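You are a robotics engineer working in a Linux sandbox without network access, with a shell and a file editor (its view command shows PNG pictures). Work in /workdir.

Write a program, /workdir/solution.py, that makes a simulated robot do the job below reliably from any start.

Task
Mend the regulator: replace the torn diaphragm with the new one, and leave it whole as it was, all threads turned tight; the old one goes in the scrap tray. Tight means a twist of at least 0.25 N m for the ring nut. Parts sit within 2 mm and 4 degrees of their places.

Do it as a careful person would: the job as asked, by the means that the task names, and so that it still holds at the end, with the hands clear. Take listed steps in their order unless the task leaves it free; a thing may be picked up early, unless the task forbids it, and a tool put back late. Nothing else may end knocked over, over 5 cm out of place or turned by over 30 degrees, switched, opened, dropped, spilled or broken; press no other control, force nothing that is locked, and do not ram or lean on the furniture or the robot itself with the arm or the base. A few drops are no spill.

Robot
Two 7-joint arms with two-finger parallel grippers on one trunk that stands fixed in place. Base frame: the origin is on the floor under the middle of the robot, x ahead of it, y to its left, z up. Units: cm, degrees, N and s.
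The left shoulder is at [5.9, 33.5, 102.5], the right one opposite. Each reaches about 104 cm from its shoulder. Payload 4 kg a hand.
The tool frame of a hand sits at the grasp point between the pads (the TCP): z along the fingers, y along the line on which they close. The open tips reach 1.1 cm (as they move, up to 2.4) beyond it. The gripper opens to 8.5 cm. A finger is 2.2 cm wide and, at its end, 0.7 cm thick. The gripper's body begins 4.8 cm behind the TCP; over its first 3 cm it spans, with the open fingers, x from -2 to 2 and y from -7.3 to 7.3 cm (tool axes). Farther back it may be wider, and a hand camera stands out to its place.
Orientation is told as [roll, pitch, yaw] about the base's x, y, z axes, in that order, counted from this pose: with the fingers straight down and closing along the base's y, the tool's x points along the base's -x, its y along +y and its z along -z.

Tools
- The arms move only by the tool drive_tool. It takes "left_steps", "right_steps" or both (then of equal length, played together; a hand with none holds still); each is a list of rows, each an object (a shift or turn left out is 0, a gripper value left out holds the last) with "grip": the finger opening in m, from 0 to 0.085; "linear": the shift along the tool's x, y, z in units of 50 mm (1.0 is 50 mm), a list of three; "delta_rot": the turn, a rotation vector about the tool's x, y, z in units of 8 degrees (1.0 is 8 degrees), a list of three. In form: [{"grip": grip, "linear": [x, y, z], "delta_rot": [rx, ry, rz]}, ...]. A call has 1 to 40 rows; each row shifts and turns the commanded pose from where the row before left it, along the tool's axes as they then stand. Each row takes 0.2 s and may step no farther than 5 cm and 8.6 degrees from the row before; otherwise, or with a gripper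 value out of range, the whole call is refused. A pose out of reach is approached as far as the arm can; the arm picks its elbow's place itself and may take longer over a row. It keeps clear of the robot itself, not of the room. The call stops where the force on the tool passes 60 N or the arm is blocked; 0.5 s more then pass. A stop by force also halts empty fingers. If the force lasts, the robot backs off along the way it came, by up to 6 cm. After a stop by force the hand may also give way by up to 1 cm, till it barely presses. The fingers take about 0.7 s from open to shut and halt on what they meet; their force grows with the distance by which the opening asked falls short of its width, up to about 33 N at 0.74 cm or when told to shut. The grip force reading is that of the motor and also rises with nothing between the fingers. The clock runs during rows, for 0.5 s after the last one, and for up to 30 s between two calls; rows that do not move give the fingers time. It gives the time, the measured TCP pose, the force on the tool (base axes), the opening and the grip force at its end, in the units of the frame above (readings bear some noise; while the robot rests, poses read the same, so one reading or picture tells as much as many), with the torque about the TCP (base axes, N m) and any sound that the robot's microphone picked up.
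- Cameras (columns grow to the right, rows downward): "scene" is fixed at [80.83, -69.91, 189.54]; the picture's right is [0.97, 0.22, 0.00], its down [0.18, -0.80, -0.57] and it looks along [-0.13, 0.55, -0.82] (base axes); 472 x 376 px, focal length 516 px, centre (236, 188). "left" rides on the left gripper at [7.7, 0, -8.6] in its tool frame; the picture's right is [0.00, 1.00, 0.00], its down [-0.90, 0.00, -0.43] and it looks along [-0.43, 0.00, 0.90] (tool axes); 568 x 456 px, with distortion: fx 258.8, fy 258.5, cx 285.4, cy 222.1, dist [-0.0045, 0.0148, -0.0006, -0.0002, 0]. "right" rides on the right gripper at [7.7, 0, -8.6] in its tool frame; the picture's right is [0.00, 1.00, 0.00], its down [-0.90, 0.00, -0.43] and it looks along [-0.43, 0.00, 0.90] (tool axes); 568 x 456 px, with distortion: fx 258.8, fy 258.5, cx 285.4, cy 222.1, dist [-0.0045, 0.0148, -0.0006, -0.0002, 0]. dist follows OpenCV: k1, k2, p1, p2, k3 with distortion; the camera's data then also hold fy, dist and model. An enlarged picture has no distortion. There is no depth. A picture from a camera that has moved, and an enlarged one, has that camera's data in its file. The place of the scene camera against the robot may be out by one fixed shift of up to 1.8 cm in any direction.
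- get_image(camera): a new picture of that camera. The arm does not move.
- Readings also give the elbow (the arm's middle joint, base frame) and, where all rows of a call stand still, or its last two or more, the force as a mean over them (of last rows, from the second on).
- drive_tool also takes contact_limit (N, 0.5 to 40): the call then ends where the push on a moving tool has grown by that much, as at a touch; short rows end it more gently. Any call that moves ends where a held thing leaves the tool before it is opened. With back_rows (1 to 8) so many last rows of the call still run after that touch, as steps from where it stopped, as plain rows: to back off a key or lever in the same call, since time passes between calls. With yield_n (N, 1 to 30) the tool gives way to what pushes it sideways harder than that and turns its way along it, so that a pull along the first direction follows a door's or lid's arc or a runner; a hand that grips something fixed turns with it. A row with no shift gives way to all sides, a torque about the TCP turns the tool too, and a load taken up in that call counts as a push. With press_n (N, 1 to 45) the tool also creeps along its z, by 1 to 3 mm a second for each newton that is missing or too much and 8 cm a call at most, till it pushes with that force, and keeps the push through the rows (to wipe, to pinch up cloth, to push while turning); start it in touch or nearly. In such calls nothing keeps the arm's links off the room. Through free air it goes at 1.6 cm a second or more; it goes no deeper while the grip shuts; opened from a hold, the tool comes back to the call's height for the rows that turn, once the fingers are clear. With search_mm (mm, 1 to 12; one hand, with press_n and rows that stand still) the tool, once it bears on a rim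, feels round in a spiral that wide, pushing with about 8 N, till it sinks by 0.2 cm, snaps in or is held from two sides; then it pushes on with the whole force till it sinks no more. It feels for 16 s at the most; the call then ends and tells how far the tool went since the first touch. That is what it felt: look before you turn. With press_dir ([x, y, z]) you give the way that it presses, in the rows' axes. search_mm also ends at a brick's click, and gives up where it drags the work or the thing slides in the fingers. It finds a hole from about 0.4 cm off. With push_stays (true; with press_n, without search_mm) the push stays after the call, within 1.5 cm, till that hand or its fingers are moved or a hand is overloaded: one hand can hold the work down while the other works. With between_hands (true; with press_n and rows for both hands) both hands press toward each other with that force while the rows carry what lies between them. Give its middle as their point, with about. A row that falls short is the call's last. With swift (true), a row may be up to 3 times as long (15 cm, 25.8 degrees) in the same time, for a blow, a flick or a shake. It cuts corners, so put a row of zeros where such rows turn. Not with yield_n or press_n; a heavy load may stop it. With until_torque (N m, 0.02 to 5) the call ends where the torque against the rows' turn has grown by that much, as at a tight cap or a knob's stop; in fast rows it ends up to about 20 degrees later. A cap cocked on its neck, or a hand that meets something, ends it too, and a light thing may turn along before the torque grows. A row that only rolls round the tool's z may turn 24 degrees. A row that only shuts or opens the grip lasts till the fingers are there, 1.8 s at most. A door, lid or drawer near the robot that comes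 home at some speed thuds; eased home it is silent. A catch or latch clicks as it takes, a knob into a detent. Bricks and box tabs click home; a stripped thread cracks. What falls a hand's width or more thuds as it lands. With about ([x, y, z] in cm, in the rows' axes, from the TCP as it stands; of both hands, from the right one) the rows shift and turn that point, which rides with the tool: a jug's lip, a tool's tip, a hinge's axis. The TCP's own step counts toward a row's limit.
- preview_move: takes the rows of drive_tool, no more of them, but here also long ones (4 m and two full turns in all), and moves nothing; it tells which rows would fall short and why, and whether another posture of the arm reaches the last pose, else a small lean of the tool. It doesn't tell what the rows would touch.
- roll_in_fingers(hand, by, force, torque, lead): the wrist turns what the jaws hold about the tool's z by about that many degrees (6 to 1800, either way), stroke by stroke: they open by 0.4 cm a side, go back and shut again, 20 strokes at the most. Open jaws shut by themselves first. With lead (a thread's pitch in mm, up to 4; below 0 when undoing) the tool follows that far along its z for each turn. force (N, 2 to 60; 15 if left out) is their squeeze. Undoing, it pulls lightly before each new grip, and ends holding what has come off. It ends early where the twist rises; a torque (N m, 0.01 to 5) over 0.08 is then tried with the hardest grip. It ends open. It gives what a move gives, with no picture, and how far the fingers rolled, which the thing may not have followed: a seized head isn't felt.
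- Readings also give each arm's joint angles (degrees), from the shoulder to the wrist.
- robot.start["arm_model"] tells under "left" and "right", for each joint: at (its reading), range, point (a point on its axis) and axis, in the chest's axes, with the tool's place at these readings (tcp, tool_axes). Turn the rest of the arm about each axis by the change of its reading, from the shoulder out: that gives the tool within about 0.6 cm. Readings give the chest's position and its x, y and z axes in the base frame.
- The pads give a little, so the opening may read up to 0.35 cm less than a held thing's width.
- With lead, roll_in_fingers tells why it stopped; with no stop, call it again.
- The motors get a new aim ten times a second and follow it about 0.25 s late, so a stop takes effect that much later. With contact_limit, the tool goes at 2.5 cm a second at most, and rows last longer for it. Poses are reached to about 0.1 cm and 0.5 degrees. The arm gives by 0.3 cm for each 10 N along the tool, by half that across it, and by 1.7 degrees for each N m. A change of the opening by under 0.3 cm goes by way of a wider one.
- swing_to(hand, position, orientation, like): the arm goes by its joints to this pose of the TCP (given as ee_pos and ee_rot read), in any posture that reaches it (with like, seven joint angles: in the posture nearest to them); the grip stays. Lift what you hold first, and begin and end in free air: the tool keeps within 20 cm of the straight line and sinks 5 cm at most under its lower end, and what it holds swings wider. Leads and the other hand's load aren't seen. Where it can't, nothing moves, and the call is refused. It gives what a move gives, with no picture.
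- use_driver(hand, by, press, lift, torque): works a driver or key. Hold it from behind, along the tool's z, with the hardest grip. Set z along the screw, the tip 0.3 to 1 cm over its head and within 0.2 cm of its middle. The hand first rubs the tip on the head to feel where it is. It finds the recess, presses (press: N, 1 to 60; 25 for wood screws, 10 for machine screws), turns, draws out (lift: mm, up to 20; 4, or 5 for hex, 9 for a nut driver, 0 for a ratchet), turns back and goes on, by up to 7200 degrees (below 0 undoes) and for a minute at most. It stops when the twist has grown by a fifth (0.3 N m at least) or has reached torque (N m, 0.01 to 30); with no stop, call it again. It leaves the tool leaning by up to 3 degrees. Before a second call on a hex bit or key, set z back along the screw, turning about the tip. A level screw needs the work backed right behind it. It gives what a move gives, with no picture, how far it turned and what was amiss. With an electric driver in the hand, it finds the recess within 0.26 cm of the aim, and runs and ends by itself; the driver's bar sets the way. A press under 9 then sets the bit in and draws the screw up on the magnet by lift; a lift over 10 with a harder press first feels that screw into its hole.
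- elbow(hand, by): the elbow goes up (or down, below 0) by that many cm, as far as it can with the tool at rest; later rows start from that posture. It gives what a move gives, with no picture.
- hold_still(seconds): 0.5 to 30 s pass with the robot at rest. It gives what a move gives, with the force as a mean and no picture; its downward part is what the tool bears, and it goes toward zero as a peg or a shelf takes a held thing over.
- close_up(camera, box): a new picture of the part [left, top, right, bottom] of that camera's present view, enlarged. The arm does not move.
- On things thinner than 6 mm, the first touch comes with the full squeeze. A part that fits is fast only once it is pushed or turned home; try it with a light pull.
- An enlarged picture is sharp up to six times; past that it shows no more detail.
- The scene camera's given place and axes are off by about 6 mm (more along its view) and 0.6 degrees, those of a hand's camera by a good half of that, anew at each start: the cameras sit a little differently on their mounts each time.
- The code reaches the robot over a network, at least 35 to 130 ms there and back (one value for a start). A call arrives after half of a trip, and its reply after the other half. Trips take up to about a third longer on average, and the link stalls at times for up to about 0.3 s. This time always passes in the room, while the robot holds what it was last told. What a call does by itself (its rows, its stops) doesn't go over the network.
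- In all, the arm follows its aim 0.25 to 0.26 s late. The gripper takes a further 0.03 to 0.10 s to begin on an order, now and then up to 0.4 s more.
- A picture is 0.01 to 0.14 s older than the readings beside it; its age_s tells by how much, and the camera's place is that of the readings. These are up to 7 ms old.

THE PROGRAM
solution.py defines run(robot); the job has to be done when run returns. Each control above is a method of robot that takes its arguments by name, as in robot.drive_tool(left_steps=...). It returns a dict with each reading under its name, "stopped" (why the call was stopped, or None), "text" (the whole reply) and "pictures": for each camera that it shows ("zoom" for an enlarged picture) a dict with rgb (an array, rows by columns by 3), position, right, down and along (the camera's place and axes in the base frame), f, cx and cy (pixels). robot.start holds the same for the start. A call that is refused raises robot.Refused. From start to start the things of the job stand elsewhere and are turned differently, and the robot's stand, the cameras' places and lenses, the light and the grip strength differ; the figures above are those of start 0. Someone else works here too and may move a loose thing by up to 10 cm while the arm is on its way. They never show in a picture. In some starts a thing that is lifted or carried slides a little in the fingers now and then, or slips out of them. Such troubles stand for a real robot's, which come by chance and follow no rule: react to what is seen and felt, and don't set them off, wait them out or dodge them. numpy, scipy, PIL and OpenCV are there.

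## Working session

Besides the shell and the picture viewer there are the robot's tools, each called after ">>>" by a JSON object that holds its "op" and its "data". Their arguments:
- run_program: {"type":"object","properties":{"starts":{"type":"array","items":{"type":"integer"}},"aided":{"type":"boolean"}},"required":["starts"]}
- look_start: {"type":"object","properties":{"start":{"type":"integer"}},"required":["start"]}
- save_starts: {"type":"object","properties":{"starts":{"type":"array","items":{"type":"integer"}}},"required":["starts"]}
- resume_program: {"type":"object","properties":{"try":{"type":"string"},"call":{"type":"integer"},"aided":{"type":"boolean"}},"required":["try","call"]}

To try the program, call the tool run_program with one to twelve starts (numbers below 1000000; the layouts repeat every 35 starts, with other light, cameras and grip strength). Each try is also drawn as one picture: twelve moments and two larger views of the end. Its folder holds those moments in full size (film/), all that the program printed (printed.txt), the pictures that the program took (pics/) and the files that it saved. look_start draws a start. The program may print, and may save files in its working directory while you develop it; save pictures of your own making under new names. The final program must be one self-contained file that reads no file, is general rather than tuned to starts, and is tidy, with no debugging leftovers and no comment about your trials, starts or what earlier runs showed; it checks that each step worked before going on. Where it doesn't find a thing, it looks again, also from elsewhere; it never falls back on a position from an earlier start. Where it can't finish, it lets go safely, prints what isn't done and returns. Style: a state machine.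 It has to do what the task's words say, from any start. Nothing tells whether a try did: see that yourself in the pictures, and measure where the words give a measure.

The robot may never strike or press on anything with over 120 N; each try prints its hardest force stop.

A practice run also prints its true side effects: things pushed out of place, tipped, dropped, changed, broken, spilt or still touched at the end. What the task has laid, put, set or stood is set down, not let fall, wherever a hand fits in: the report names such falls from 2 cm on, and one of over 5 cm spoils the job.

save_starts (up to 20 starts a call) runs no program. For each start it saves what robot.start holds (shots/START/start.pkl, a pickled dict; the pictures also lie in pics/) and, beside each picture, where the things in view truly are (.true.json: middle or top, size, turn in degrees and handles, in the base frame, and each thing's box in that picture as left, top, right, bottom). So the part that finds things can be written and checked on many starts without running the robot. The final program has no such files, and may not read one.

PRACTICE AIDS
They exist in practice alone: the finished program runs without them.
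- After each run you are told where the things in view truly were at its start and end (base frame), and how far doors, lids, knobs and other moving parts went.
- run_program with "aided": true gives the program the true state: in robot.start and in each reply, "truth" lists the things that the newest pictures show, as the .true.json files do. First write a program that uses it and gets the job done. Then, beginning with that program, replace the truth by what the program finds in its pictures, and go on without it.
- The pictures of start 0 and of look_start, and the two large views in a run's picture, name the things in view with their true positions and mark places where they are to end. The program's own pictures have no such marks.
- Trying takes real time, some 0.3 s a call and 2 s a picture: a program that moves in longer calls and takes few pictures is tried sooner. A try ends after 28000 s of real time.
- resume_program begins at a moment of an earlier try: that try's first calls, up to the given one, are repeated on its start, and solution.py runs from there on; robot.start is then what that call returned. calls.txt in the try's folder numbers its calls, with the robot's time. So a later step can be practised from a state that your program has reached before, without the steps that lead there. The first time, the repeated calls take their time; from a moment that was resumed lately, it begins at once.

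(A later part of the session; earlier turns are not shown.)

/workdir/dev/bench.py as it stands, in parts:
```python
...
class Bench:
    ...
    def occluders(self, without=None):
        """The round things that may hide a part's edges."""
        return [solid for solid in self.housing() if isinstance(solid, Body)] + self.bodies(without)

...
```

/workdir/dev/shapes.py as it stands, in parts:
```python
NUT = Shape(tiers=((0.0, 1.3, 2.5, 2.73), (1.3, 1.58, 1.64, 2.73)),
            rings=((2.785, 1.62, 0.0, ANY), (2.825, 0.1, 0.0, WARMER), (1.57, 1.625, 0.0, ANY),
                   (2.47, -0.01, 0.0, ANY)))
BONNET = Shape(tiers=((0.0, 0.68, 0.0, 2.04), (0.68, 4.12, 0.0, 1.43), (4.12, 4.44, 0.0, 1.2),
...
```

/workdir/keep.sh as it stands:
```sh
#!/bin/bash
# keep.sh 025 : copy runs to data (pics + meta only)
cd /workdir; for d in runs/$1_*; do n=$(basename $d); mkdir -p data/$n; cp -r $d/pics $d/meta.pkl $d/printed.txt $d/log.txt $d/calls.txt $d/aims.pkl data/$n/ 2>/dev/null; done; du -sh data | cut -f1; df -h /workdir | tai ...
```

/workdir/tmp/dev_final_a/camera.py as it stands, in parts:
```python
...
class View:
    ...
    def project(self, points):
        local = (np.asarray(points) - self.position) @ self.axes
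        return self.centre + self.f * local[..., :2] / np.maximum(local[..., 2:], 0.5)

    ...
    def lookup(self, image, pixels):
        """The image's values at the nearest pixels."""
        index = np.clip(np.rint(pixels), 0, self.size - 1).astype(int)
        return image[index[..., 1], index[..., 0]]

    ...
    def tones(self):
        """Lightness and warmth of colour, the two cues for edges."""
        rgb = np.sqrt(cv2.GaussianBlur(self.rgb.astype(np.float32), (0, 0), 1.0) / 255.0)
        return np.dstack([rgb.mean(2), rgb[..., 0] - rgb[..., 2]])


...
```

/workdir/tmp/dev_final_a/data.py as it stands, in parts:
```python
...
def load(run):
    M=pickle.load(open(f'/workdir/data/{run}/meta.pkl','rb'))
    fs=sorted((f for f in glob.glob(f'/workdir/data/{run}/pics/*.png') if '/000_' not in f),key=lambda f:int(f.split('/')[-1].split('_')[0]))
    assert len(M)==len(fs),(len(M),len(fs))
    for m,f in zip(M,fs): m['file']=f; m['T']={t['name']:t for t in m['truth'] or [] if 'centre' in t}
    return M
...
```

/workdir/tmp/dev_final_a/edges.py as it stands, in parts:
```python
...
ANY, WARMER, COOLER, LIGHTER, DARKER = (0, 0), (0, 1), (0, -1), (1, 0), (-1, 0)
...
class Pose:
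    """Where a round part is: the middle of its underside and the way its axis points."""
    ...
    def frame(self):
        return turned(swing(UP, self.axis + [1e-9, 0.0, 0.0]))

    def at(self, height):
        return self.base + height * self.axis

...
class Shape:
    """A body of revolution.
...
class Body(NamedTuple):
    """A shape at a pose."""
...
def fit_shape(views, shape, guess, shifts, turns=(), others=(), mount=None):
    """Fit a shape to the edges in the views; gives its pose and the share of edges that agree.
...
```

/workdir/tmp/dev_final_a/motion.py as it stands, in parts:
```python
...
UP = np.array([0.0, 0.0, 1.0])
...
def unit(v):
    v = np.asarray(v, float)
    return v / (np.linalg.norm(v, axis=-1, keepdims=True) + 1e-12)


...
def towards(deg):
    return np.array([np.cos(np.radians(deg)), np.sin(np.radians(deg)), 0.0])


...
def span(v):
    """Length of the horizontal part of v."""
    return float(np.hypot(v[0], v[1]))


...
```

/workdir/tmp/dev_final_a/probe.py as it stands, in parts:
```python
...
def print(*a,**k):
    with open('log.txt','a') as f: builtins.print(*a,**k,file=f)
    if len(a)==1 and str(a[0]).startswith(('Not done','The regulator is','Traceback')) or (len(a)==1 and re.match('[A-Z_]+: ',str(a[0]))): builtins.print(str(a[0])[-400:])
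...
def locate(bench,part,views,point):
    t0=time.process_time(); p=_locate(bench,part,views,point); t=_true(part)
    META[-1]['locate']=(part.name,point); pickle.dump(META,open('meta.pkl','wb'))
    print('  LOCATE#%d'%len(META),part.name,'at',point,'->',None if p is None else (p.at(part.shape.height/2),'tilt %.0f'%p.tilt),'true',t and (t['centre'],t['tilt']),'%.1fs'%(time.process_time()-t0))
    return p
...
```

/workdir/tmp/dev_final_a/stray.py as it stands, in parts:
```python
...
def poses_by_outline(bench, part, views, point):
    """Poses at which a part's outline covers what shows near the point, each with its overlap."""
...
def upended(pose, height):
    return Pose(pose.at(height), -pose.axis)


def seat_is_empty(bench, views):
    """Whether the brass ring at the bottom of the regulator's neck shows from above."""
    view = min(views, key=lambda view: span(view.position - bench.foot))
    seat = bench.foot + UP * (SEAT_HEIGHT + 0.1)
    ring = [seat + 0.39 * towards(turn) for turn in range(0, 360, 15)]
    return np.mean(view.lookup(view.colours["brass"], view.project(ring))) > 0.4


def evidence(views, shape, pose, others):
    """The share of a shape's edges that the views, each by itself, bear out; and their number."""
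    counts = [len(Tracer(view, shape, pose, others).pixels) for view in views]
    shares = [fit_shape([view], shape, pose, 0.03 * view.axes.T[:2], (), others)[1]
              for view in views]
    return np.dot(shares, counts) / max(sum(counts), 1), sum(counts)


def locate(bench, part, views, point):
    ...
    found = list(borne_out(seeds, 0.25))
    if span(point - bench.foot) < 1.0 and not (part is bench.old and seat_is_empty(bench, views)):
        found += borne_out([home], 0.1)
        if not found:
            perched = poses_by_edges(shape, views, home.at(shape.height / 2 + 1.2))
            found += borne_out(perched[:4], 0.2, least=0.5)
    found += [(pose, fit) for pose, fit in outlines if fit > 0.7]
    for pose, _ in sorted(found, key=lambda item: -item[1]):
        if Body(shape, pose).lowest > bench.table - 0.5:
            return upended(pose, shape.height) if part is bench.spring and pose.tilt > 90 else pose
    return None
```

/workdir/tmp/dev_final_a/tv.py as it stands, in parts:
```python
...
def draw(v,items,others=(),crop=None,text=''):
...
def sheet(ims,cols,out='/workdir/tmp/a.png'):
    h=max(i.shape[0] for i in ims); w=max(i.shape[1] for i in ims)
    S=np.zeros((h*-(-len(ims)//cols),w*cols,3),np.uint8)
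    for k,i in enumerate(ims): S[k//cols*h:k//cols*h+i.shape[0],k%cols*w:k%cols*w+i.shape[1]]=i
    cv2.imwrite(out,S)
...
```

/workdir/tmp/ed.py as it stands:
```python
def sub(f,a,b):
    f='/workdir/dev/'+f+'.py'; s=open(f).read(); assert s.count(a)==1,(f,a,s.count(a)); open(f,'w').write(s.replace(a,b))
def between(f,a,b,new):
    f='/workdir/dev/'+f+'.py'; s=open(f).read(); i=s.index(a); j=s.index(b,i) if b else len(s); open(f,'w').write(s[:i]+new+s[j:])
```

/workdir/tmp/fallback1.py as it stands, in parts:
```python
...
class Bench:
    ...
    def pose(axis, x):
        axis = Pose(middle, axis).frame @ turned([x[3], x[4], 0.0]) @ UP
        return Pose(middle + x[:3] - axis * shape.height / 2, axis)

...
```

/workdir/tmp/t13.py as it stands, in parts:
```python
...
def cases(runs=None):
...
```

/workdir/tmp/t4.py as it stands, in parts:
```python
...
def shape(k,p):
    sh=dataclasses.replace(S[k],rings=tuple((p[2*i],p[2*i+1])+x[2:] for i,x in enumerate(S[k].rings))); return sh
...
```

>>> {"op": "run_program", "data": {"starts": [2041,11,46,81], "aided": true}}

```text
start 2041: the program ran to its end; ended at 398 s after 241 calls; force stops 0; side effects: none; picture: runs/058_start2041/film.png
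truly, at the start (base frame, cm): diaphragm middle [57.6, -10.3, 75.1], turned 19.0 degrees; bonnet middle [60.8, 1.4, 82.3], turned -45.0 degrees; ring nut middle [60.8, 1.4, 80.2], turned -45.0 degrees; scrap tray top [76.1, -17.0, 74.4], turned -84.0 degrees; scrap tray middle [76.1, -17.0, 75.2], turned -84.0 degrees
truly, at the end (base frame, cm): diaphragm middle [57.6, -10.3, 75.1], turned 19.0 degrees; bonnet middle [60.8, 1.4, 82.3], turned -44.0 degrees; ring nut middle [71.0, 6.3, 74.8], turned 0.0 degrees; scrap tray top [76.1, -17.0, 74.4], turned -84.0 degrees
Not done: the new diaphragm is not in its place; the ring nut is not in its place; the torn diaphragm is not in the scrap tray; the ring nut is not tightened

start 11: the program ran to its end; ended at 445 s after 255 calls; force stops 0; side effects: none; picture: runs/058_start11/film.png
truly, at the start (base frame, cm): diaphragm middle [57.6, -10.3, 75.1], turned 19.0 degrees; bonnet middle [60.8, 1.4, 82.3], turned -45.0 degrees; ring nut middle [60.8, 1.4, 80.2], turned -45.0 degrees; scrap tray top [76.1, -17.0, 74.4], turned -84.0 degrees
truly, at the end (base frame, cm): diaphragm middle [56.5, -16.6, 75.1], turned 19.0 degrees; bonnet middle [60.8, 1.4, 82.3], turned -46.0 degrees; ring nut middle [70.7, 6.5, 74.8], turned 91.0 degrees; scrap tray top [76.1, -17.0, 74.4], turned -84.0 degrees
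Not done: the new diaphragm is not in its place; the ring nut is not in its place; the torn diaphragm is not in the scrap tray; the ring nut is not tightened

start 46: the program ran to its end; ended at 453 s after 256 calls; force stops 0; side effects: none; picture: runs/058_start46/film.png
truly, at the start (base frame, cm): diaphragm middle [57.6, -10.3, 75.1], turned 19.0 degrees; bonnet middle [60.8, 1.4, 82.3], turned -45.0 degrees; ring nut middle [60.8, 1.4, 80.2], turned -45.0 degrees; scrap tray top [76.1, -17.0, 74.4], turned -84.0 degrees; scrap tray middle [76.1, -17.0, 75.2], turned -84.0 degrees
truly, at the end (base frame, cm): diaphragm middle [57.6, -10.3, 75.1], turned 19.0 degrees; bonnet middle [60.8, 1.4, 82.3], turned -44.0 degrees; ring nut middle [70.9, 6.3, 74.8], turned 126.0 degrees; scrap tray top [76.1, -17.0, 74.4], turned -84.0 degrees
Not done: the new diaphragm is not in its place; the ring nut is not in its place; the torn diaphragm is not in the scrap tray; the ring nut is not tightened

start 81: the program ran to its end; ended at 516 s after 335 calls; force stops 0; side effects: none; picture: runs/058_start81/film.png
truly, at the start (base frame, cm): diaphragm middle [57.6, -10.3, 75.1], turned 19.0 degrees; bonnet middle [60.8, 1.4, 82.3], turned -45.0 degrees; ring nut middle [60.8, 1.4, 80.2], turned -45.0 degrees; scrap tray top [76.1, -17.0, 74.4], turned -84.0 degrees
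truly, at the end (base frame, cm): diaphragm middle [57.6, -10.3, 75.1], turned 19.0 degrees; bonnet middle [60.8, 1.4, 82.3], turned -43.0 degrees; ring nut middle [70.8, 6.5, 74.8], turned 106.0 degrees; scrap tray top [76.1, -17.0, 74.4], turned -84.0 degrees
Not done: the new diaphragm is not in its place; the ring nut is not in its place; the torn diaphragm is not in the scrap tray; the ring nut is not tightened
```

```bash
cd /workdir && ./keep.sh 058 >/dev/null; for s in 2041 11 46 81; do echo == $s; grep "SABOTAGE\|take \|drop\|CARRY\|SNAP.*\(backed\)\|: the\|: some\|   !" data/058_start$s/log.txt | cut -c1-230 | sed 's/F \[.*//; s/  */ /g'; done
```

```text
== 2041
 drop left [70.83 6.43 73.99] slant 0 lean 0 twist 132
 SABOTAGE ring nut tilt 85
 take left ring nut w 5.7 lean0 60 tool lean 60
 drop left [70.83 6.43 73.99] slant 60 lean 25 twist -98
 CARRY ring nut 14 rows 3.7s gap 5.68 36N [70.09 7.2 80.11] -> [70.2 5.36 80.44] [ 5.7 57.4 -3.9 103.3 46.5 -43.3 -13.6] -> [ 25.3 73. -35.4 36. 58.8 84.7 70.5]
 SABOTAGE ring nut over 170
 take left ring nut w 5.7 lean0 -100 tool lean 10
 drop left [70.83 6.43 73.99] slant -100 lean 70 twist -23
 CARRY ring nut 14 rows 4.2s gap 5.70 35N [70.66 5.92 80.64] -> [69.67 7.58 79.98] [ 21.3 69.6 -23.2 34.8 32.3 78.9 83.3] -> [-21. 74.6 -42. 105.3 34.1 -38. 32.2]
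 SNAP#41 backed thought -1 true ([70.7, 6.4, 74.8], 0) 
 SABOTAGE ring nut tilt 85
 take left ring nut w 5.7 lean0 60 tool lean 60
 drop left [70.83 6.43 73.99] slant 60 lean 25 twist -98
 CARRY ring nut 14 rows 3.5s gap 5.69 35N [69.94 7.19 80.07] -> [70.22 5.42 80.38] [ -6.8 60.5 -23.2 103.3 39.7 -33.3 4.7] -> [ 28.1 71.1 -22.4 36.5 46.8 81.1 73.1]
 SABOTAGE ring nut over 170
 take left ring nut w 5.7 lean0 -100 tool lean 10
 drop left [70.83 6.43 73.99] slant -100 lean 70 twist -23
 CARRY ring nut 14 rows 3.6s gap 5.68 36N [70.34 6.3 80.35] -> [69.81 7.49 80.32] [ 23.7 68. -11.6 36.8 21.2 76.6 87.3] -> [-27.6 82. -54.6 104.5 25.3 -30.4 51.4]
 SNAP#57 backed thought -1 true ([71.0, 6.3, 74.8], 0) 
Not done: the new diaphragm is not in its place; the ring nut is not in its place; the torn diaphragm is not in the scrap tray; the ring nut is not tightened
== 11
 drop left [70.81 6.42 73.97] slant 0 lean 0 twist 132
 SABOTAGE ring nut tilt 85
 take left ring nut w 5.7 lean0 60 tool lean 60
 drop left [70.81 6.42 73.97] slant 60 lean 25 twist -98
 CARRY ring nut 14 rows 3.7s gap 5.71 38N [70.02 7.21 80.03] -> [70.29 5.5 80.3 ] [ 6.3 57.5 -3.1 103.8 45.6 -44.1 -13.2] -> [ 25.2 73.4 -35.8 35.5 59.1 85.1 70.9]
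 SABOTAGE ring nut over 170
 take left ring nut w 5.7 lean0 -100 tool lean 10
 drop left [70.81 6.42 73.97] slant -100 lean 70 twist -22
 CARRY ring nut 14 rows 3.5s gap 5.66 37N [69.72 5.9 80.42] -> [69.8 7.43 80.34] [ 21. 67.7 -22.1 39.4 31.1 76.4 81.7] -> [-20.2 74. -41. 105.4 34.7 -39.3 30.4]
 SNAP#44 backed thought -1 true ([70.9, 6.3, 74.8], 0) 
 SABOTAGE ring nut tilt 85
 take left ring nut w 5.7 lean0 60 tool lean 60
 drop left [70.81 6.42 73.97] slant 60 lean 25 twist -98
 CARRY ring nut 14 rows 3.5s gap 5.68 37N [70.19 7.05 80.13] -> [70.2 5.36 80.45] [ -7.7 61.2 -25.2 102.4 38.5 -31.6 7. ] -> [ 28.6 70.9 -20.7 36.5 45.3 80.8 73.4]
 SABOTAGE ring nut over 170
 take right ring nut w 5.7 lean0 140 tool lean 56
 drop right [70.81 6.42 73.97] slant 140 lean 30 twist 122
 CARRY ring nut 18 rows 5.0s gap 5.65 38N [69.36 5.4 83.35] -> [70.02 6.94 83.3 ] [ -8.2 74.2 -50.5 65.1 -10.5 35.6 52.5] -> [ 39.1 67.3 -13.2 40. 44. 68.1 94.9]
 SNAP#60 backed thought -1 true ([70.7, 6.5, 74.8], 0) 
Not done: the new diaphragm is not in its place; the ring nut is not in its place; the torn diaphragm is not in the scrap tray; the ring nut is not tightened
== 46
 drop left [70.81 6.42 73.99] slant 0 lean 0 twist 102
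 SABOTAGE ring nut tilt 85
 take left ring nut w 5.7 lean0 60 tool lean 60
 drop left [70.81 6.42 73.99] slant 60 lean 25 twist -98
 CARRY ring nut 14 rows 3.6s gap 5.64 41N [70.04 7.09 80.31] -> [70.2 5.39 80.35] [ 2.7 57.6 -8.8 103.5 44.8 -40.7 -9.2] -> [ 26.5 72.1 -29.3 36.2 53.1 83. 71.4]
 SABOTAGE ring nut over 170
 take left ring nut w 5.7 lean0 160 tool lean 20
 drop left [70.81 6.42 73.99] slant 160 lean 10 twist 114
 CARRY ring nut 29 rows 6.4s gap 5.66 41N [68.67 2.83 82.17] -> [70.79 6.79 79.27] [ 29.1 63.8 -15.3 46.4 35.6 71.5 85.6] -> [ 21.4 65.1 10.9 44.6 -20.8 68.5 -101.4]
 SNAP#41 backed thought -1 true ([70.8, 6.5, 74.8], 180) 
 take right ring nut w 5.7 lean0 150 tool lean 30
 drop right [46.81 1.42 73.99] slant 150 lean 60 twist -105
 CARRY ring nut 22 rows 5.1s gap 5.63 41N [70.8 5.55 80.4 ] -> [46.21 2.93 79.95] [ 15. 67.5 -14.7 45.8 -16.6 55.8 -105.7] -> [ 71.5 75.9 19.5 49.9 27.6 94.2 -132.3]
 SNAP#51 backed thought -1 true ([46.6, 1.3, 76.9], 90) 
 take right ring nut w 5.7 lean0 40 tool lean 50
 drop right [68.81 8.42 73.99] slant 40 lean 40 twist -66
 CARRY ring nut 24 rows 5.8s gap 5.70 41N [46.08 2.68 79.71] -> [68. 8.84 78.6 ] [57.8 70.6 -9.7 53. 43.8 96.5 42.8] -> [ 53.5 73.1 15.1 40.7 28. 63.4 -94.2]
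 SABOTAGE ring nut tilt 85
 take left ring nut w 5.7 lean0 60 tool lean 60
 drop left [70.81 6.42 73.99] slant 60 lean 25 twist -98
 ! 432.8 ['left hand out of reach, approached as far as the arm can: row 7 (row 7: joint 7 at its end (1 is at the should']
 CARRY ring nut 14 rows 6.1s gap 5.70 41N [67.91 9.18 79.24] -> [68.95 7.38 80.29] [159. -65.3 143.4 109.3 33.3 -30.2 25.1] -> [167.8 -64.9 119.4 92. -86.9 -43.4 175.5]
 ! 433.6 ['left hand out of reach, approached as far as the arm can: row 1 (row 1: joint 7 at its end (1 is at the should']
 ! 434.6 ['left hand out of reach, approached as far as the arm can: row 1 (row 1: joint 7 at its end (1 is at the should']
 drop left [70.81 6.42 73.99] slant 60 lean 60 twist -28
 ! 450.3 ['left hand out of reach, approached as far as the arm can: row 11 (row 11: joint 1 at its end (1 is at the shou']
Not done: the new diaphragm is not in its place; the ring nut is not in its place; the torn diaphragm is not in the scrap tray; the ring nut is not tightened
== 81
 drop left [68.82 8.42 73.97] slant 0 lean 0 twist 131
 SABOTAGE ring nut tilt 85
 take left ring nut w 5.7 lean0 60 tool lean 60
 drop left [70.82 6.42 73.97] slant 60 lean 25 twist -98
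 CARRY ring nut 14 rows 3.5s gap 5.68 34N [68.07 9.17 79.19] -> [70.17 5.39 80.32] [ 2.8 57.6 -5.1 107.7 45.1 -45.8 -8.4] -> [ 26.5 72.3 -30. 36.2 54. 83.3 71.3]
 SABOTAGE ring nut over 170
 take left ring nut w 5.7 lean0 150 tool lean 30
 drop left [70.82 6.42 73.97] slant 150 lean 20 twist 127
 SNAP#41 backed thought -1 true ([70.8, 6.5, 74.8], 180) 
 take left ring nut w 5.7 lean0 150 tool lean 30
 drop left [62.82 17.42 73.97] slant 150 lean 60 twist 62
 CARRY ring nut 14 rows 3.3s gap 5.70 35N [70.55 7.44 78.7 ] -> [61.81 16.26 79.96] [ 15.5 58.7 11.4 68.7 -50.2 50. -84.4] -> [ 77.8 79.2 63.6 91.8 -3.7 33.2 -93.2]
 SNAP#51 backed thought -1 true ([62.3, 18.0, 76.8], 90) 
 take left ring nut w 5.7 lean0 40 tool lean 52
 drop left [70.82 6.42 73.97] slant 40 lean 40 twist -14
 CARRY ring nut 15 rows 3.7s gap 5.63 33N [63.14 19.21 79.81] -> [70.07 7.05 78.61] [ -3.8 77.6 8.3 36.2 -47.2 102.6 -25.7] -> [ 0. 55.5 -26.9 94.8 -46.2 -6.3 75. ]
 SABOTAGE ring nut tilt 85
 take left ring nut w 5.7 lean0 60 tool lean 60
 drop left [70.82 6.42 73.97] slant 60 lean 25 twist -98
 CARRY ring nut 14 rows 3.4s gap 5.62 33N [70.01 7.23 80.05] -> [70.24 5.38 80.32] [-26.2 78.3 -59.9 102.2 -9.7 -22.3 79.7] -> [42.3 70.5 30.1 38.3 -3. 74.3 89.6]
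 SABOTAGE ring nut over 170
 take left ring nut w 5.7 lean0 160 tool lean 20
 drop left [70.82 6.42 73.97] slant 160 lean 10 twist 112
 SNAP#69 backed thought -1 true ([70.9, 6.5, 74.8], 180) 
 take left ring nut w 5.7 lean0 150 tool lean 30
 drop left [62.82 17.42 73.97] slant 150 lean 60 twist 75
 CARRY ring nut 13 rows 3.2s gap 5.67 35N [70.58 7.32 78.71] -> [62.1 16.06 79.99] [ 35.5 71.6 62.2 68.4 -91.5 79.7 -73.4] -> [ 76.3 99.1 93.9 76.6 -44.2 64.9 -72.3]
 SNAP#79 backed thought -1 true ([63.2, 17.3, 76.9], 90) 
 take left ring nut w 5.7 lean0 40 tool lean 50
 drop left [70.82 6.42 73.97] slant 40 lean 40 twist -23
 CARRY ring nut 18 rows 4.9s gap 5.64 35N [63.95 18.48 79.79] -> [70.34 7.04 78.87] [ 4.1 79.9 36.8 34.2 -71.4 110.5 -44.1] -> [ 35.6 57.7 38.3 92.9 -102.9 45.5 109.3]
Not done: the new diaphragm is not in its place; the ring nut is not in its place; the torn diaphragm is not in the scrap tray; the ring nut is not tightened
```

```bash
cd /workdir && cat > tmp/t45.py <<'EOF'
__name__='x'; exec(open('/workdir/tmp/t13.py').read())
ims=[]
for r,i,b,part,point,V,t in cases([d for d in sorted(os.listdir('/workdir/data')) if os.path.exists(f'/workdir/data/{d}/meta.pkl') and int(d[:3])>=55]):
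    if part.name!='ring nut' or not t or abs(t['tilt']-90)>20: continue
    p=locate(b,part,V,point); oth=b.occluders(part); res=[]
    for s in (p,upended(p,NUT.height)):
        q,a=fit_shape(V,NUT,s,.25*np.eye(3),7*s.frame.T[:2],oth); sh,c=evidence(V,NUT,q,oth); res.append('a %.2f share %.2f n %d'%(a,sh,c))
    print(r,i,p.axis,res,flush=True)
    ims+=[cv2.resize(draw(v,[(NUT,p)],crop=150,text=f'{r} {i}'),None,fx=.85,fy=.85,interpolation=cv2.INTER_AREA) for v in V]
sheet(ims[:30],6); sheet(ims[30:60],6,'/workdir/tmp/b.png')
EOF
export OMP_NUM_THREADS=1; python3 tmp/t45.py
```

```text
055_start13 36 [-0.7  -0.71  0.01] ['a 0.78 share 0.81 n 494', 'a 0.48 share 0.49 n 489']
055_start13 56 [ 0.73 -0.69  0.  ] ['a 0.74 share 0.74 n 511', 'a 0.57 share 0.59 n 510']
055_start2 56 [-0.46 -0.89 -0.01] ['a 0.62 share 0.63 n 494', 'a 0.52 share 0.53 n 495']
055_start2041 56 [ 0.97  0.26 -0.01] ['a 0.60 share 0.65 n 418', 'a 0.55 share 0.61 n 390']
055_start7 60 [ 0.44 -0.9  -0.01] ['a 0.61 share 0.65 n 586', 'a 0.55 share 0.57 n 605']
056_start0 47 [ 0.49 -0.87  0.02] ['a 0.58 share 0.63 n 585', 'a 0.54 share 0.65 n 477']
056_start0 83 [ 0.52  0.85 -0.01] ['a 0.56 share 0.67 n 511', 'a 0.52 share 0.55 n 473']
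056_start16 56 [ 0.58 -0.82  0.  ] ['a 0.60 share 0.73 n 509', 'a 0.47 share 0.48 n 483']
056_start16 84 [-0.03 -1.   -0.  ] ['a 0.64 share 0.74 n 517', 'a 0.55 share 0.63 n 581']
056_start2041 68 [-0.38  0.92 -0.01] ['a 0.59 share 0.59 n 496', 'a 0.53 share 0.54 n 505']
056_start2041 85 [-0.25 -0.97  0.  ] ['a 0.61 share 0.72 n 505', 'a 0.48 share 0.55 n 538']
056_start5 56 [ 0.28 -0.96  0.  ] ['a 0.61 share 0.64 n 515', 'a 0.54 share 0.54 n 488']
056_start5 64 [ 0.02 -1.    0.  ] ['a 0.61 share 0.60 n 583', 'a 0.55 share 0.60 n 481']
056_start9 56 [0.44 0.9  0.01] ['a 0.59 share 0.67 n 511', 'a 0.49 share 0.53 n 489']
056_start9 99 [-0.01 -1.    0.  ] ['a 0.65 share 0.63 n 488', 'a 0.55 share 0.56 n 511']
058_start11 39 [-0.49 -0.86 -0.12] ['a 0.49 share 0.52 n 572', 'a 0.48 share 0.50 n 583']
058_start11 55 [-0.48 -0.88 -0.01] ['a 0.56 share 0.61 n 560', 'a 0.56 share 0.58 n 583']
058_start2041 36 [0.5  0.87 0.02] ['a 0.61 share 0.64 n 583', 'a 0.58 share 0.68 n 477']
058_start2041 52 [0.5  0.87 0.  ] ['a 0.63 share 0.64 n 583', 'a 0.51 share 0.64 n 477']
058_start46 56 [-0.43  0.9   0.  ] ['a 0.62 share 0.68 n 494', 'a 0.55 share 0.55 n 499']
058_start81 56 [ 0.69  0.72 -0.  ] ['a 0.68 share 0.69 n 515', 'a 0.60 share 0.60 n 579']
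058_start81 84 [ 0.51  0.86 -0.01] ['a 0.73 share 0.73 n 511', 'a 0.59 share 0.61 n 585']
```

View /workdir/tmp/a.png

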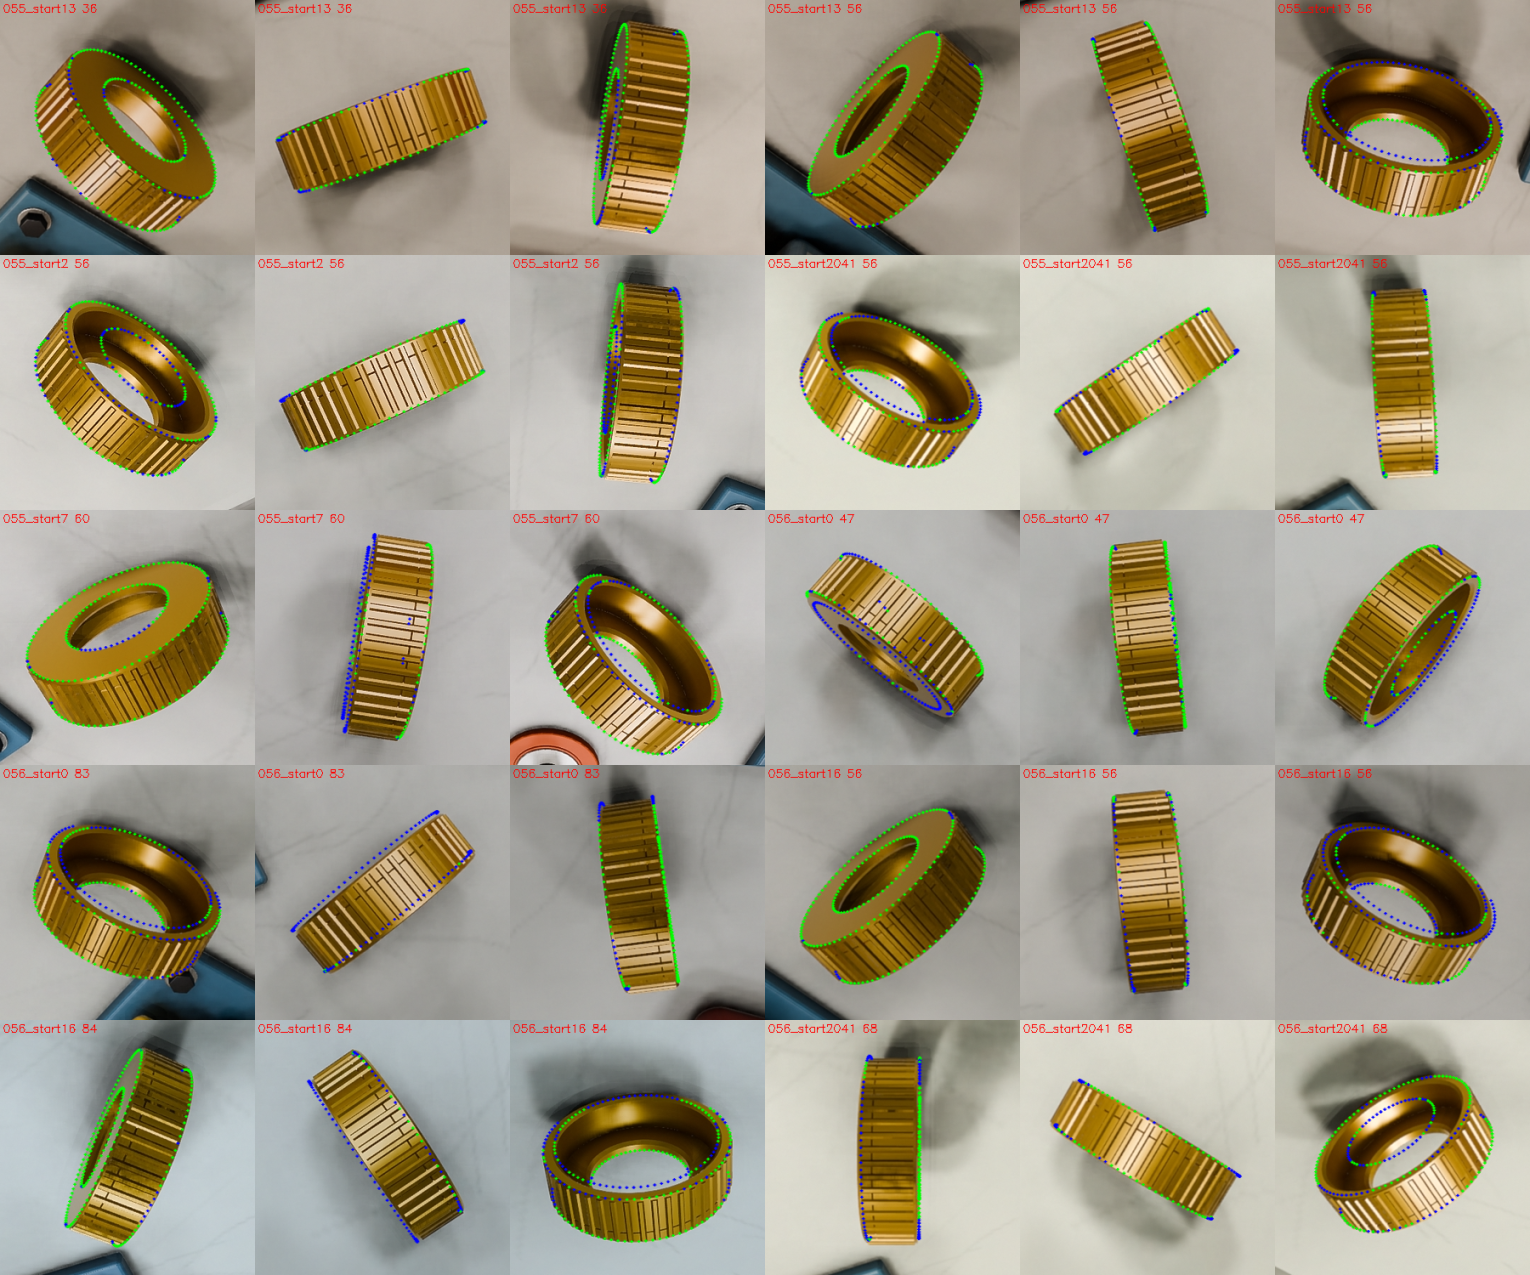

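```bash
cd /workdir && cat > tmp/t46.py <<'EOF'
__name__='x'; exec(open('/workdir/tmp/t13.py').read())
ims=[]; n=0
for r,i,b,part,point,V,t in cases(['055_start13','055_start7','056_start16']):
    if part.name!='ring nut' or not t or t['tilt']<179: continue
    OUT=Shape(NUT.tiers,NUT.rings[:2])
    p=Pose(np.array([*t['centre'][:2],75.6]),-UP); p,a=fit_shape(V,OUT,p,.05*np.eye(3)); print(r,i,p,a)
    for v in V:
        im=v.rgb[:,:,::-1].copy(); k=3; c=np.rint(v.project(p.at(.8))).astype(int); h=110; im=cv2.resize(im[c[1]-h:c[1]+h,c[0]-h:c[0]+h],None,fx=k*.85,fy=k*.85,interpolation=cv2.INTER_CUBIC)
        for rad,z,col in ((2.47,0,(255,0,0)),(1.57,1.6,(0,255,0)),(1.57,1.2,(0,0,255)),(2.825,0,(255,255,0)),(2.47,1.2,(255,0,255))):
            for a in range(0,360,12):
                q=((v.project(p.at(z)+rad*towards(a))-c+h+.5)*k*.85-.5); cv2.circle(im,tuple(np.rint(q*8).astype(int)),12,col,-1,cv2.LINE_AA,3)
        ims.append(im)
    n+=1
sheet(ims[:3]+ims[-3:],3)
EOF
export OMP_NUM_THREADS=1; python3 tmp/t46.py
```

```text
055_start13 46 Pose(base=array([62.34, -6.07, 75.56]), axis=array([ 0.,  0., -1.])) 0.6816901408450704
055_start7 40 Pose(base=array([65.95, 32.83, 75.53]), axis=array([ 0.,  0., -1.])) 0.45403899721448465
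055_start7 50 Pose(base=array([50.91, -2.6 , 75.66]), axis=array([ 0.,  0., -1.])) 0.7632311977715878
056_start16 36 Pose(base=array([62.17,  9.66, 75.49]), axis=array([ 0.,  0., -1.])) 0.5264623955431755
056_start16 46 Pose(base=array([68.89,  7.4 , 75.48]), axis=array([ 0.,  0., -1.])) 0.4958217270194986
056_start16 64 Pose(base=array([63.61, 10.78, 75.49]), axis=array([ 0.,  0., -1.])) 0.5738161559888579
056_start16 74 Pose(base=array([66.76,  9.51, 75.47]), axis=array([ 0.,  0., -1.])) 0.5153203342618384
```

View /workdir/tmp/a.png

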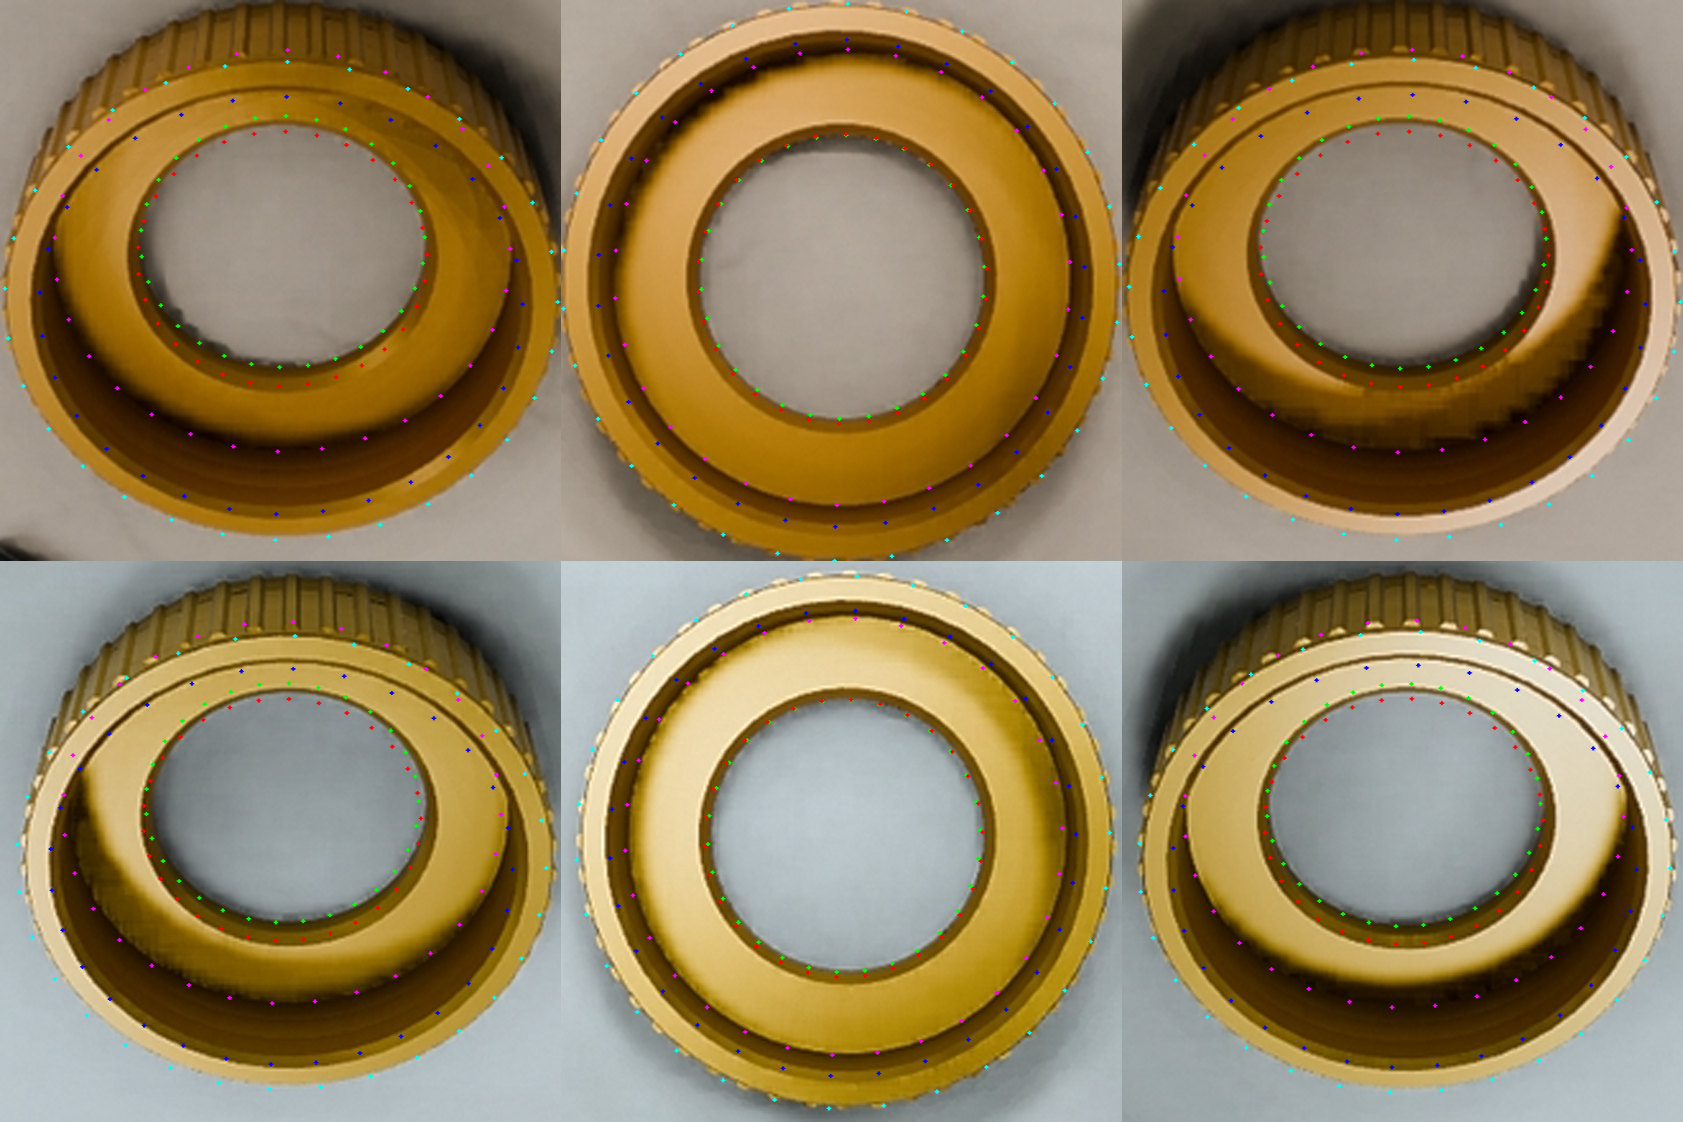

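```bash
cd /workdir && cat > tmp/t47.py <<'EOF'
# cache the rim cases
__name__='x'; exec(open('/workdir/tmp/t13.py').read())
out=[]
for r,i,b,part,point,V,t in cases([d for d in sorted(os.listdir('/workdir/data')) if os.path.exists(f'/workdir/data/{d}/meta.pkl')]):
    if part.name!='ring nut' or not t or abs(t['tilt']-90)>20 or span(point-t['centre'])>4: continue
    o=poses_by_outline(b,part,V,point)
    out.append((r,i,[(p.base,p.axis,f) for p,f in o]))
pickle.dump(out,open('/workdir/tmp/rim.pkl','wb')); print(len(out))
EOF
cat > tmp/t48.py <<'EOF'
__name__='x'; exec(open('/workdir/tmp/t13.py').read())
R={(r,i):o for r,i,o in pickle.load(open('/workdir/tmp/rim.pkl','rb'))}
N2=Shape(NUT.tiers,NUT.rings[:3]+((2.55,-.01,0.,ANY),))
def rough(V,p):
    res=[]
    for v in V:
        e=unit(v.position-p.at(1.6))@p.axis
        if e<.2: continue
        pts=np.array([p.at(1.6)+p.frame@towards(a)*rad for rad in np.linspace(1.85,2.6,6) for a in range(0,360,6)])
        L=v.lookup(v.tones[...,0],v.project(pts)).reshape(6,-1)
        res.append('e%.2f r%.3f'%(e,np.ptp(L,axis=0).mean()))
    return res
for r,i,b,part,point,V,t in cases(sorted({r for r,i in R})):
    if (r,i) not in R or not R[r,i]: continue
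    p=Pose(*R[r,i][0][:2]); oth=b.occluders(part); res=[]
    for s in (p,upended(p,NUT.height)):
        q,a=fit_shape(V,N2,s,.25*np.eye(3),7*s.frame.T[:2],oth); sh,c=evidence(V,N2,q,oth); res.append('share %.2f n %d sc %3.0f %-28s'%(sh,c,(sh-.25)*c,' '.join(rough(V,q))))
    print('%-14s %3d'%(r,i),p.axis,' | '.join(res),flush=True)
EOF
export OMP_NUM_THREADS=1; python3 tmp/t47.py; python3 tmp/t48.py
```

```text
24
026_start6      24 [ 0.9  -0.44  0.  ] share 0.49 n 515 sc 125                              | share 0.59 n 496 sc 170                             
037_start0      50 [0.5  0.87 0.  ] share 0.61 n 613 sc 220                              | share 0.45 n 479 sc  95 e0.47 r0.175                
055_start13     36 [-0.71 -0.71  0.  ] share 0.82 n 494 sc 280 e0.42 r0.028                 | share 0.55 n 493 sc 150                             
055_start13     56 [ 0.73 -0.68  0.  ] share 0.77 n 513 sc 266 e0.26 r0.028                 | share 0.59 n 514 sc 173 e0.54 r0.228                
055_start2      56 [-0.44 -0.9   0.  ] share 0.64 n 494 sc 190 e0.42 r0.230                 | share 0.58 n 499 sc 163                             
055_start2041   56 [-0.97 -0.26  0.  ] share 0.61 n 390 sc 138 e0.47 r0.231                 | share 0.66 n 433 sc 177                             
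055_start7      60 [-0.44  0.9   0.  ] share 0.57 n 607 sc 197 e0.43 r0.258                 | share 0.64 n 590 sc 232 e0.44 r0.017                
056_start0      47 [-0.5   0.87  0.  ] share 0.67 n 479 sc 200                              | share 0.66 n 587 sc 239 e0.21 r0.293                
056_start0      83 [0.53 0.85 0.  ] share 0.67 n 513 sc 216                              | share 0.56 n 475 sc 145 e0.49 r0.192                
056_start16     56 [ 0.58 -0.81  0.  ] share 0.74 n 511 sc 252 e0.32 r0.018                 | share 0.53 n 487 sc 138 e0.49 r0.207                
056_start16     84 [-0.03 -1.    0.  ] share 0.73 n 519 sc 247                              | share 0.61 n 583 sc 212 e0.57 r0.245                
056_start2041   68 [-0.38  0.92  0.  ] share 0.59 n 496 sc 171 e0.45 r0.195                 | share 0.55 n 507 sc 153                             
056_start2041   85 [0.26 0.97 0.  ] share 0.54 n 558 sc 163 e0.44 r0.198                 | share 0.70 n 507 sc 230 e0.39 r0.020                
056_start5      56 [ 0.29 -0.96  0.  ] share 0.67 n 517 sc 219 e0.21 r0.038                 | share 0.54 n 490 sc 143 e0.53 r0.231                
056_start5      64 [-0.03  1.    0.  ] share 0.60 n 483 sc 167 e0.21 r0.032                 | share 0.60 n 585 sc 204                             
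056_start9      56 [-0.44 -0.9   0.  ] share 0.52 n 502 sc 134 e0.49 r0.218                 | share 0.68 n 513 sc 221 e0.32 r0.030                
056_start9      99 [-0.03 -1.    0.  ] share 0.62 n 490 sc 180 e0.51 r0.021                 | share 0.58 n 513 sc 170                             
058_start11     39 [-0.5  -0.86 -0.12] share 0.46 n 574 sc 120                              | share 0.52 n 585 sc 156 e0.31 r0.249                
058_start11     55 [-0.47 -0.88  0.  ] share 0.59 n 564 sc 194                              | share 0.58 n 585 sc 191                             
058_start2041   36 [-0.5  -0.87  0.  ] share 0.63 n 479 sc 182                              | share 0.65 n 585 sc 237 e0.21 r0.280                
058_start2041   52 [-0.5  -0.87  0.  ] share 0.57 n 479 sc 152                              | share 0.65 n 585 sc 232                             
058_start46     56 [ 0.41 -0.91  0.  ] share 0.56 n 503 sc 155                              | share 0.68 n 494 sc 211 e0.46 r0.216                
058_start81     56 [-0.71 -0.71  0.  ] share 0.62 n 581 sc 213 e0.54 r0.257                 | share 0.70 n 517 sc 234                             
058_start81     84 [-0.5  -0.87  0.  ] share 0.62 n 587 sc 217 e0.51 r0.270                 | share 0.73 n 513 sc 247 e0.30 r0.025                
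```

```bash
cd /workdir/tmp && cat > e.py <<'EOF'
from ed import *
sub('shapes','(2.47, -0.01, 0.0, ANY)','(2.55, -0.01, 0.0, ANY)')
sub('stray','''def seat_is_empty(''','''def plainness(views, pose):
    """How much the nut's top looks like a plain face (over 0) or like its hollow underside."""
    top = pose.at(NUT.height)
    spokes = np.array([pose.frame @ towards(turn) for turn in range(0, 360, 6)])
    face = top + np.linspace(1.85, 2.6, 6)[:, None, None] * spokes
    return sum(0.1 - np.median(np.ptp(view.lookup(view.tones[..., 0], view.project(face)), axis=0))
               for view in views if unit(view.position - top) @ pose.axis > 0.12)


def seat_is_empty(''')
sub('stray','''        if Body(shape, pose).lowest > bench.table - 0.5:
            return upended(pose, shape.height) if part is bench.spring and pose.tilt > 90 else pose
''','''        if Body(shape, pose).lowest > bench.table - 0.5:
            other = upended(pose, shape.height)
            if part is bench.nut and abs(pose.tilt - 90.0) < 30.0:  # its edges look alike
                return other if plainness(views, other) > plainness(views, pose) else pose
            return other if part is bench.spring and pose.tilt > 90.0 else pose
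''')
EOF
python3 e.py; cd ..; cat > tmp/t45.py <<'EOF'
__name__='x'; exec(open('/workdir/tmp/t13.py').read())
ims=[]; R={(r,i):o for r,i,o in pickle.load(open('/workdir/tmp/rim.pkl','rb'))}
for r,i,b,part,point,V,t in cases(sorted({r for r,i in R})):
    if (r,i) not in R: continue
    p=locate(b,part,V,point); o=upended(p,1.58)
    print(r,i,p.axis,'%.3f %.3f'%(plainness(V,p),plainness(V,o)),np.array([unit(v.position-p.at(.8))@p.axis for v in V]),flush=True)
    v=max(V,key=lambda v:abs(unit(v.position-p.at(.8))@p.axis))
    ims.append(cv2.resize(draw(v,[(NUT,p)],crop=150,text=f'{r} {i}'),None,fx=.85,fy=.85,interpolation=cv2.INTER_AREA))
sheet(ims,6)
EOF
export OMP_NUM_THREADS=1; python3 tmp/t45.py
```

```text
026_start6 24 [ 0.9  -0.43  0.01] 0.000 -0.110 [-0.23 -0.   -0.13]
037_start0 50 [0.49 0.87 0.  ] 0.000 -0.082 [-0.5   0.05  0.12]
055_start13 36 [-0.7  -0.71  0.01] 0.076 0.000 [ 0.46 -0.    0.14]
055_start13 56 [ 0.73 -0.69  0.  ] 0.068 -0.054 [ 0.31 -0.02 -0.56]
055_start2 56 [0.46 0.89 0.01] 0.000 -0.166 [-0.46 -0.   -0.11]
055_start2041 56 [ 0.97  0.26 -0.  ] 0.000 -0.097 [-0.5   0.02  0.01]
055_start7 60 [ 0.44 -0.9  -0.01] 0.092 -0.169 [ 0.48 -0.07 -0.47]
056_start0 47 [-0.49  0.87 -0.01] 0.082 -0.199 [ 0.18 -0.06 -0.26]
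056_start0 83 [ 0.52  0.85 -0.01] 0.000 -0.066 [-0.53  0.    0.05]
056_start16 56 [ 0.58 -0.82  0.  ] 0.088 -0.063 [ 0.36 -0.01 -0.53]
056_start16 84 [-0.03 -1.   -0.01] 0.000 -0.066 [ 0.16 -0.02 -0.58]
056_start2041 68 [ 0.38 -0.92  0.01] 0.000 -0.099 [-0.05  0.02 -0.49]
056_start2041 85 [-0.25 -0.97  0.  ] 0.090 -0.070 [ 0.42 -0.03 -0.48]
056_start5 56 [ 0.28 -0.96  0.  ] 0.053 -0.075 [ 0.26 -0.01 -0.56]
056_start5 64 [-0.02  1.   -0.  ] 0.063 -0.130 [ 0.25 -0.05 -0.19]
056_start9 56 [0.44 0.9  0.  ] 0.073 -0.075 [-0.53 -0.02  0.36]
056_start9 99 [-0.01 -1.    0.01] 0.082 -0.107 [ 0.55  0.01 -0.22]
058_start11 39 [-0.49 -0.86 -0.13] 0.000 -0.330 [-0.35 -0.17  0.08]
058_start11 55 [-0.47 -0.88 -0.01] 0.046 -0.070 [-0.23 -0.05  0.2 ]
058_start2041 36 [-0.5  -0.87 -0.02] 0.077 -0.211 [-0.25 -0.05  0.19]
058_start2041 52 [-0.5  -0.87 -0.  ] 0.048 -0.208 [-0.23 -0.05  0.2 ]
058_start46 56 [ 0.43 -0.9  -0.  ] 0.000 -0.123 [-0.09 -0.01 -0.49]
058_start81 56 [ 0.69  0.72 -0.  ] 0.060 -0.101 [-0.56 -0.03  0.24]
058_start81 84 [ 0.51  0.86 -0.01] 0.079 -0.131 [-0.53 -0.04  0.34]
```

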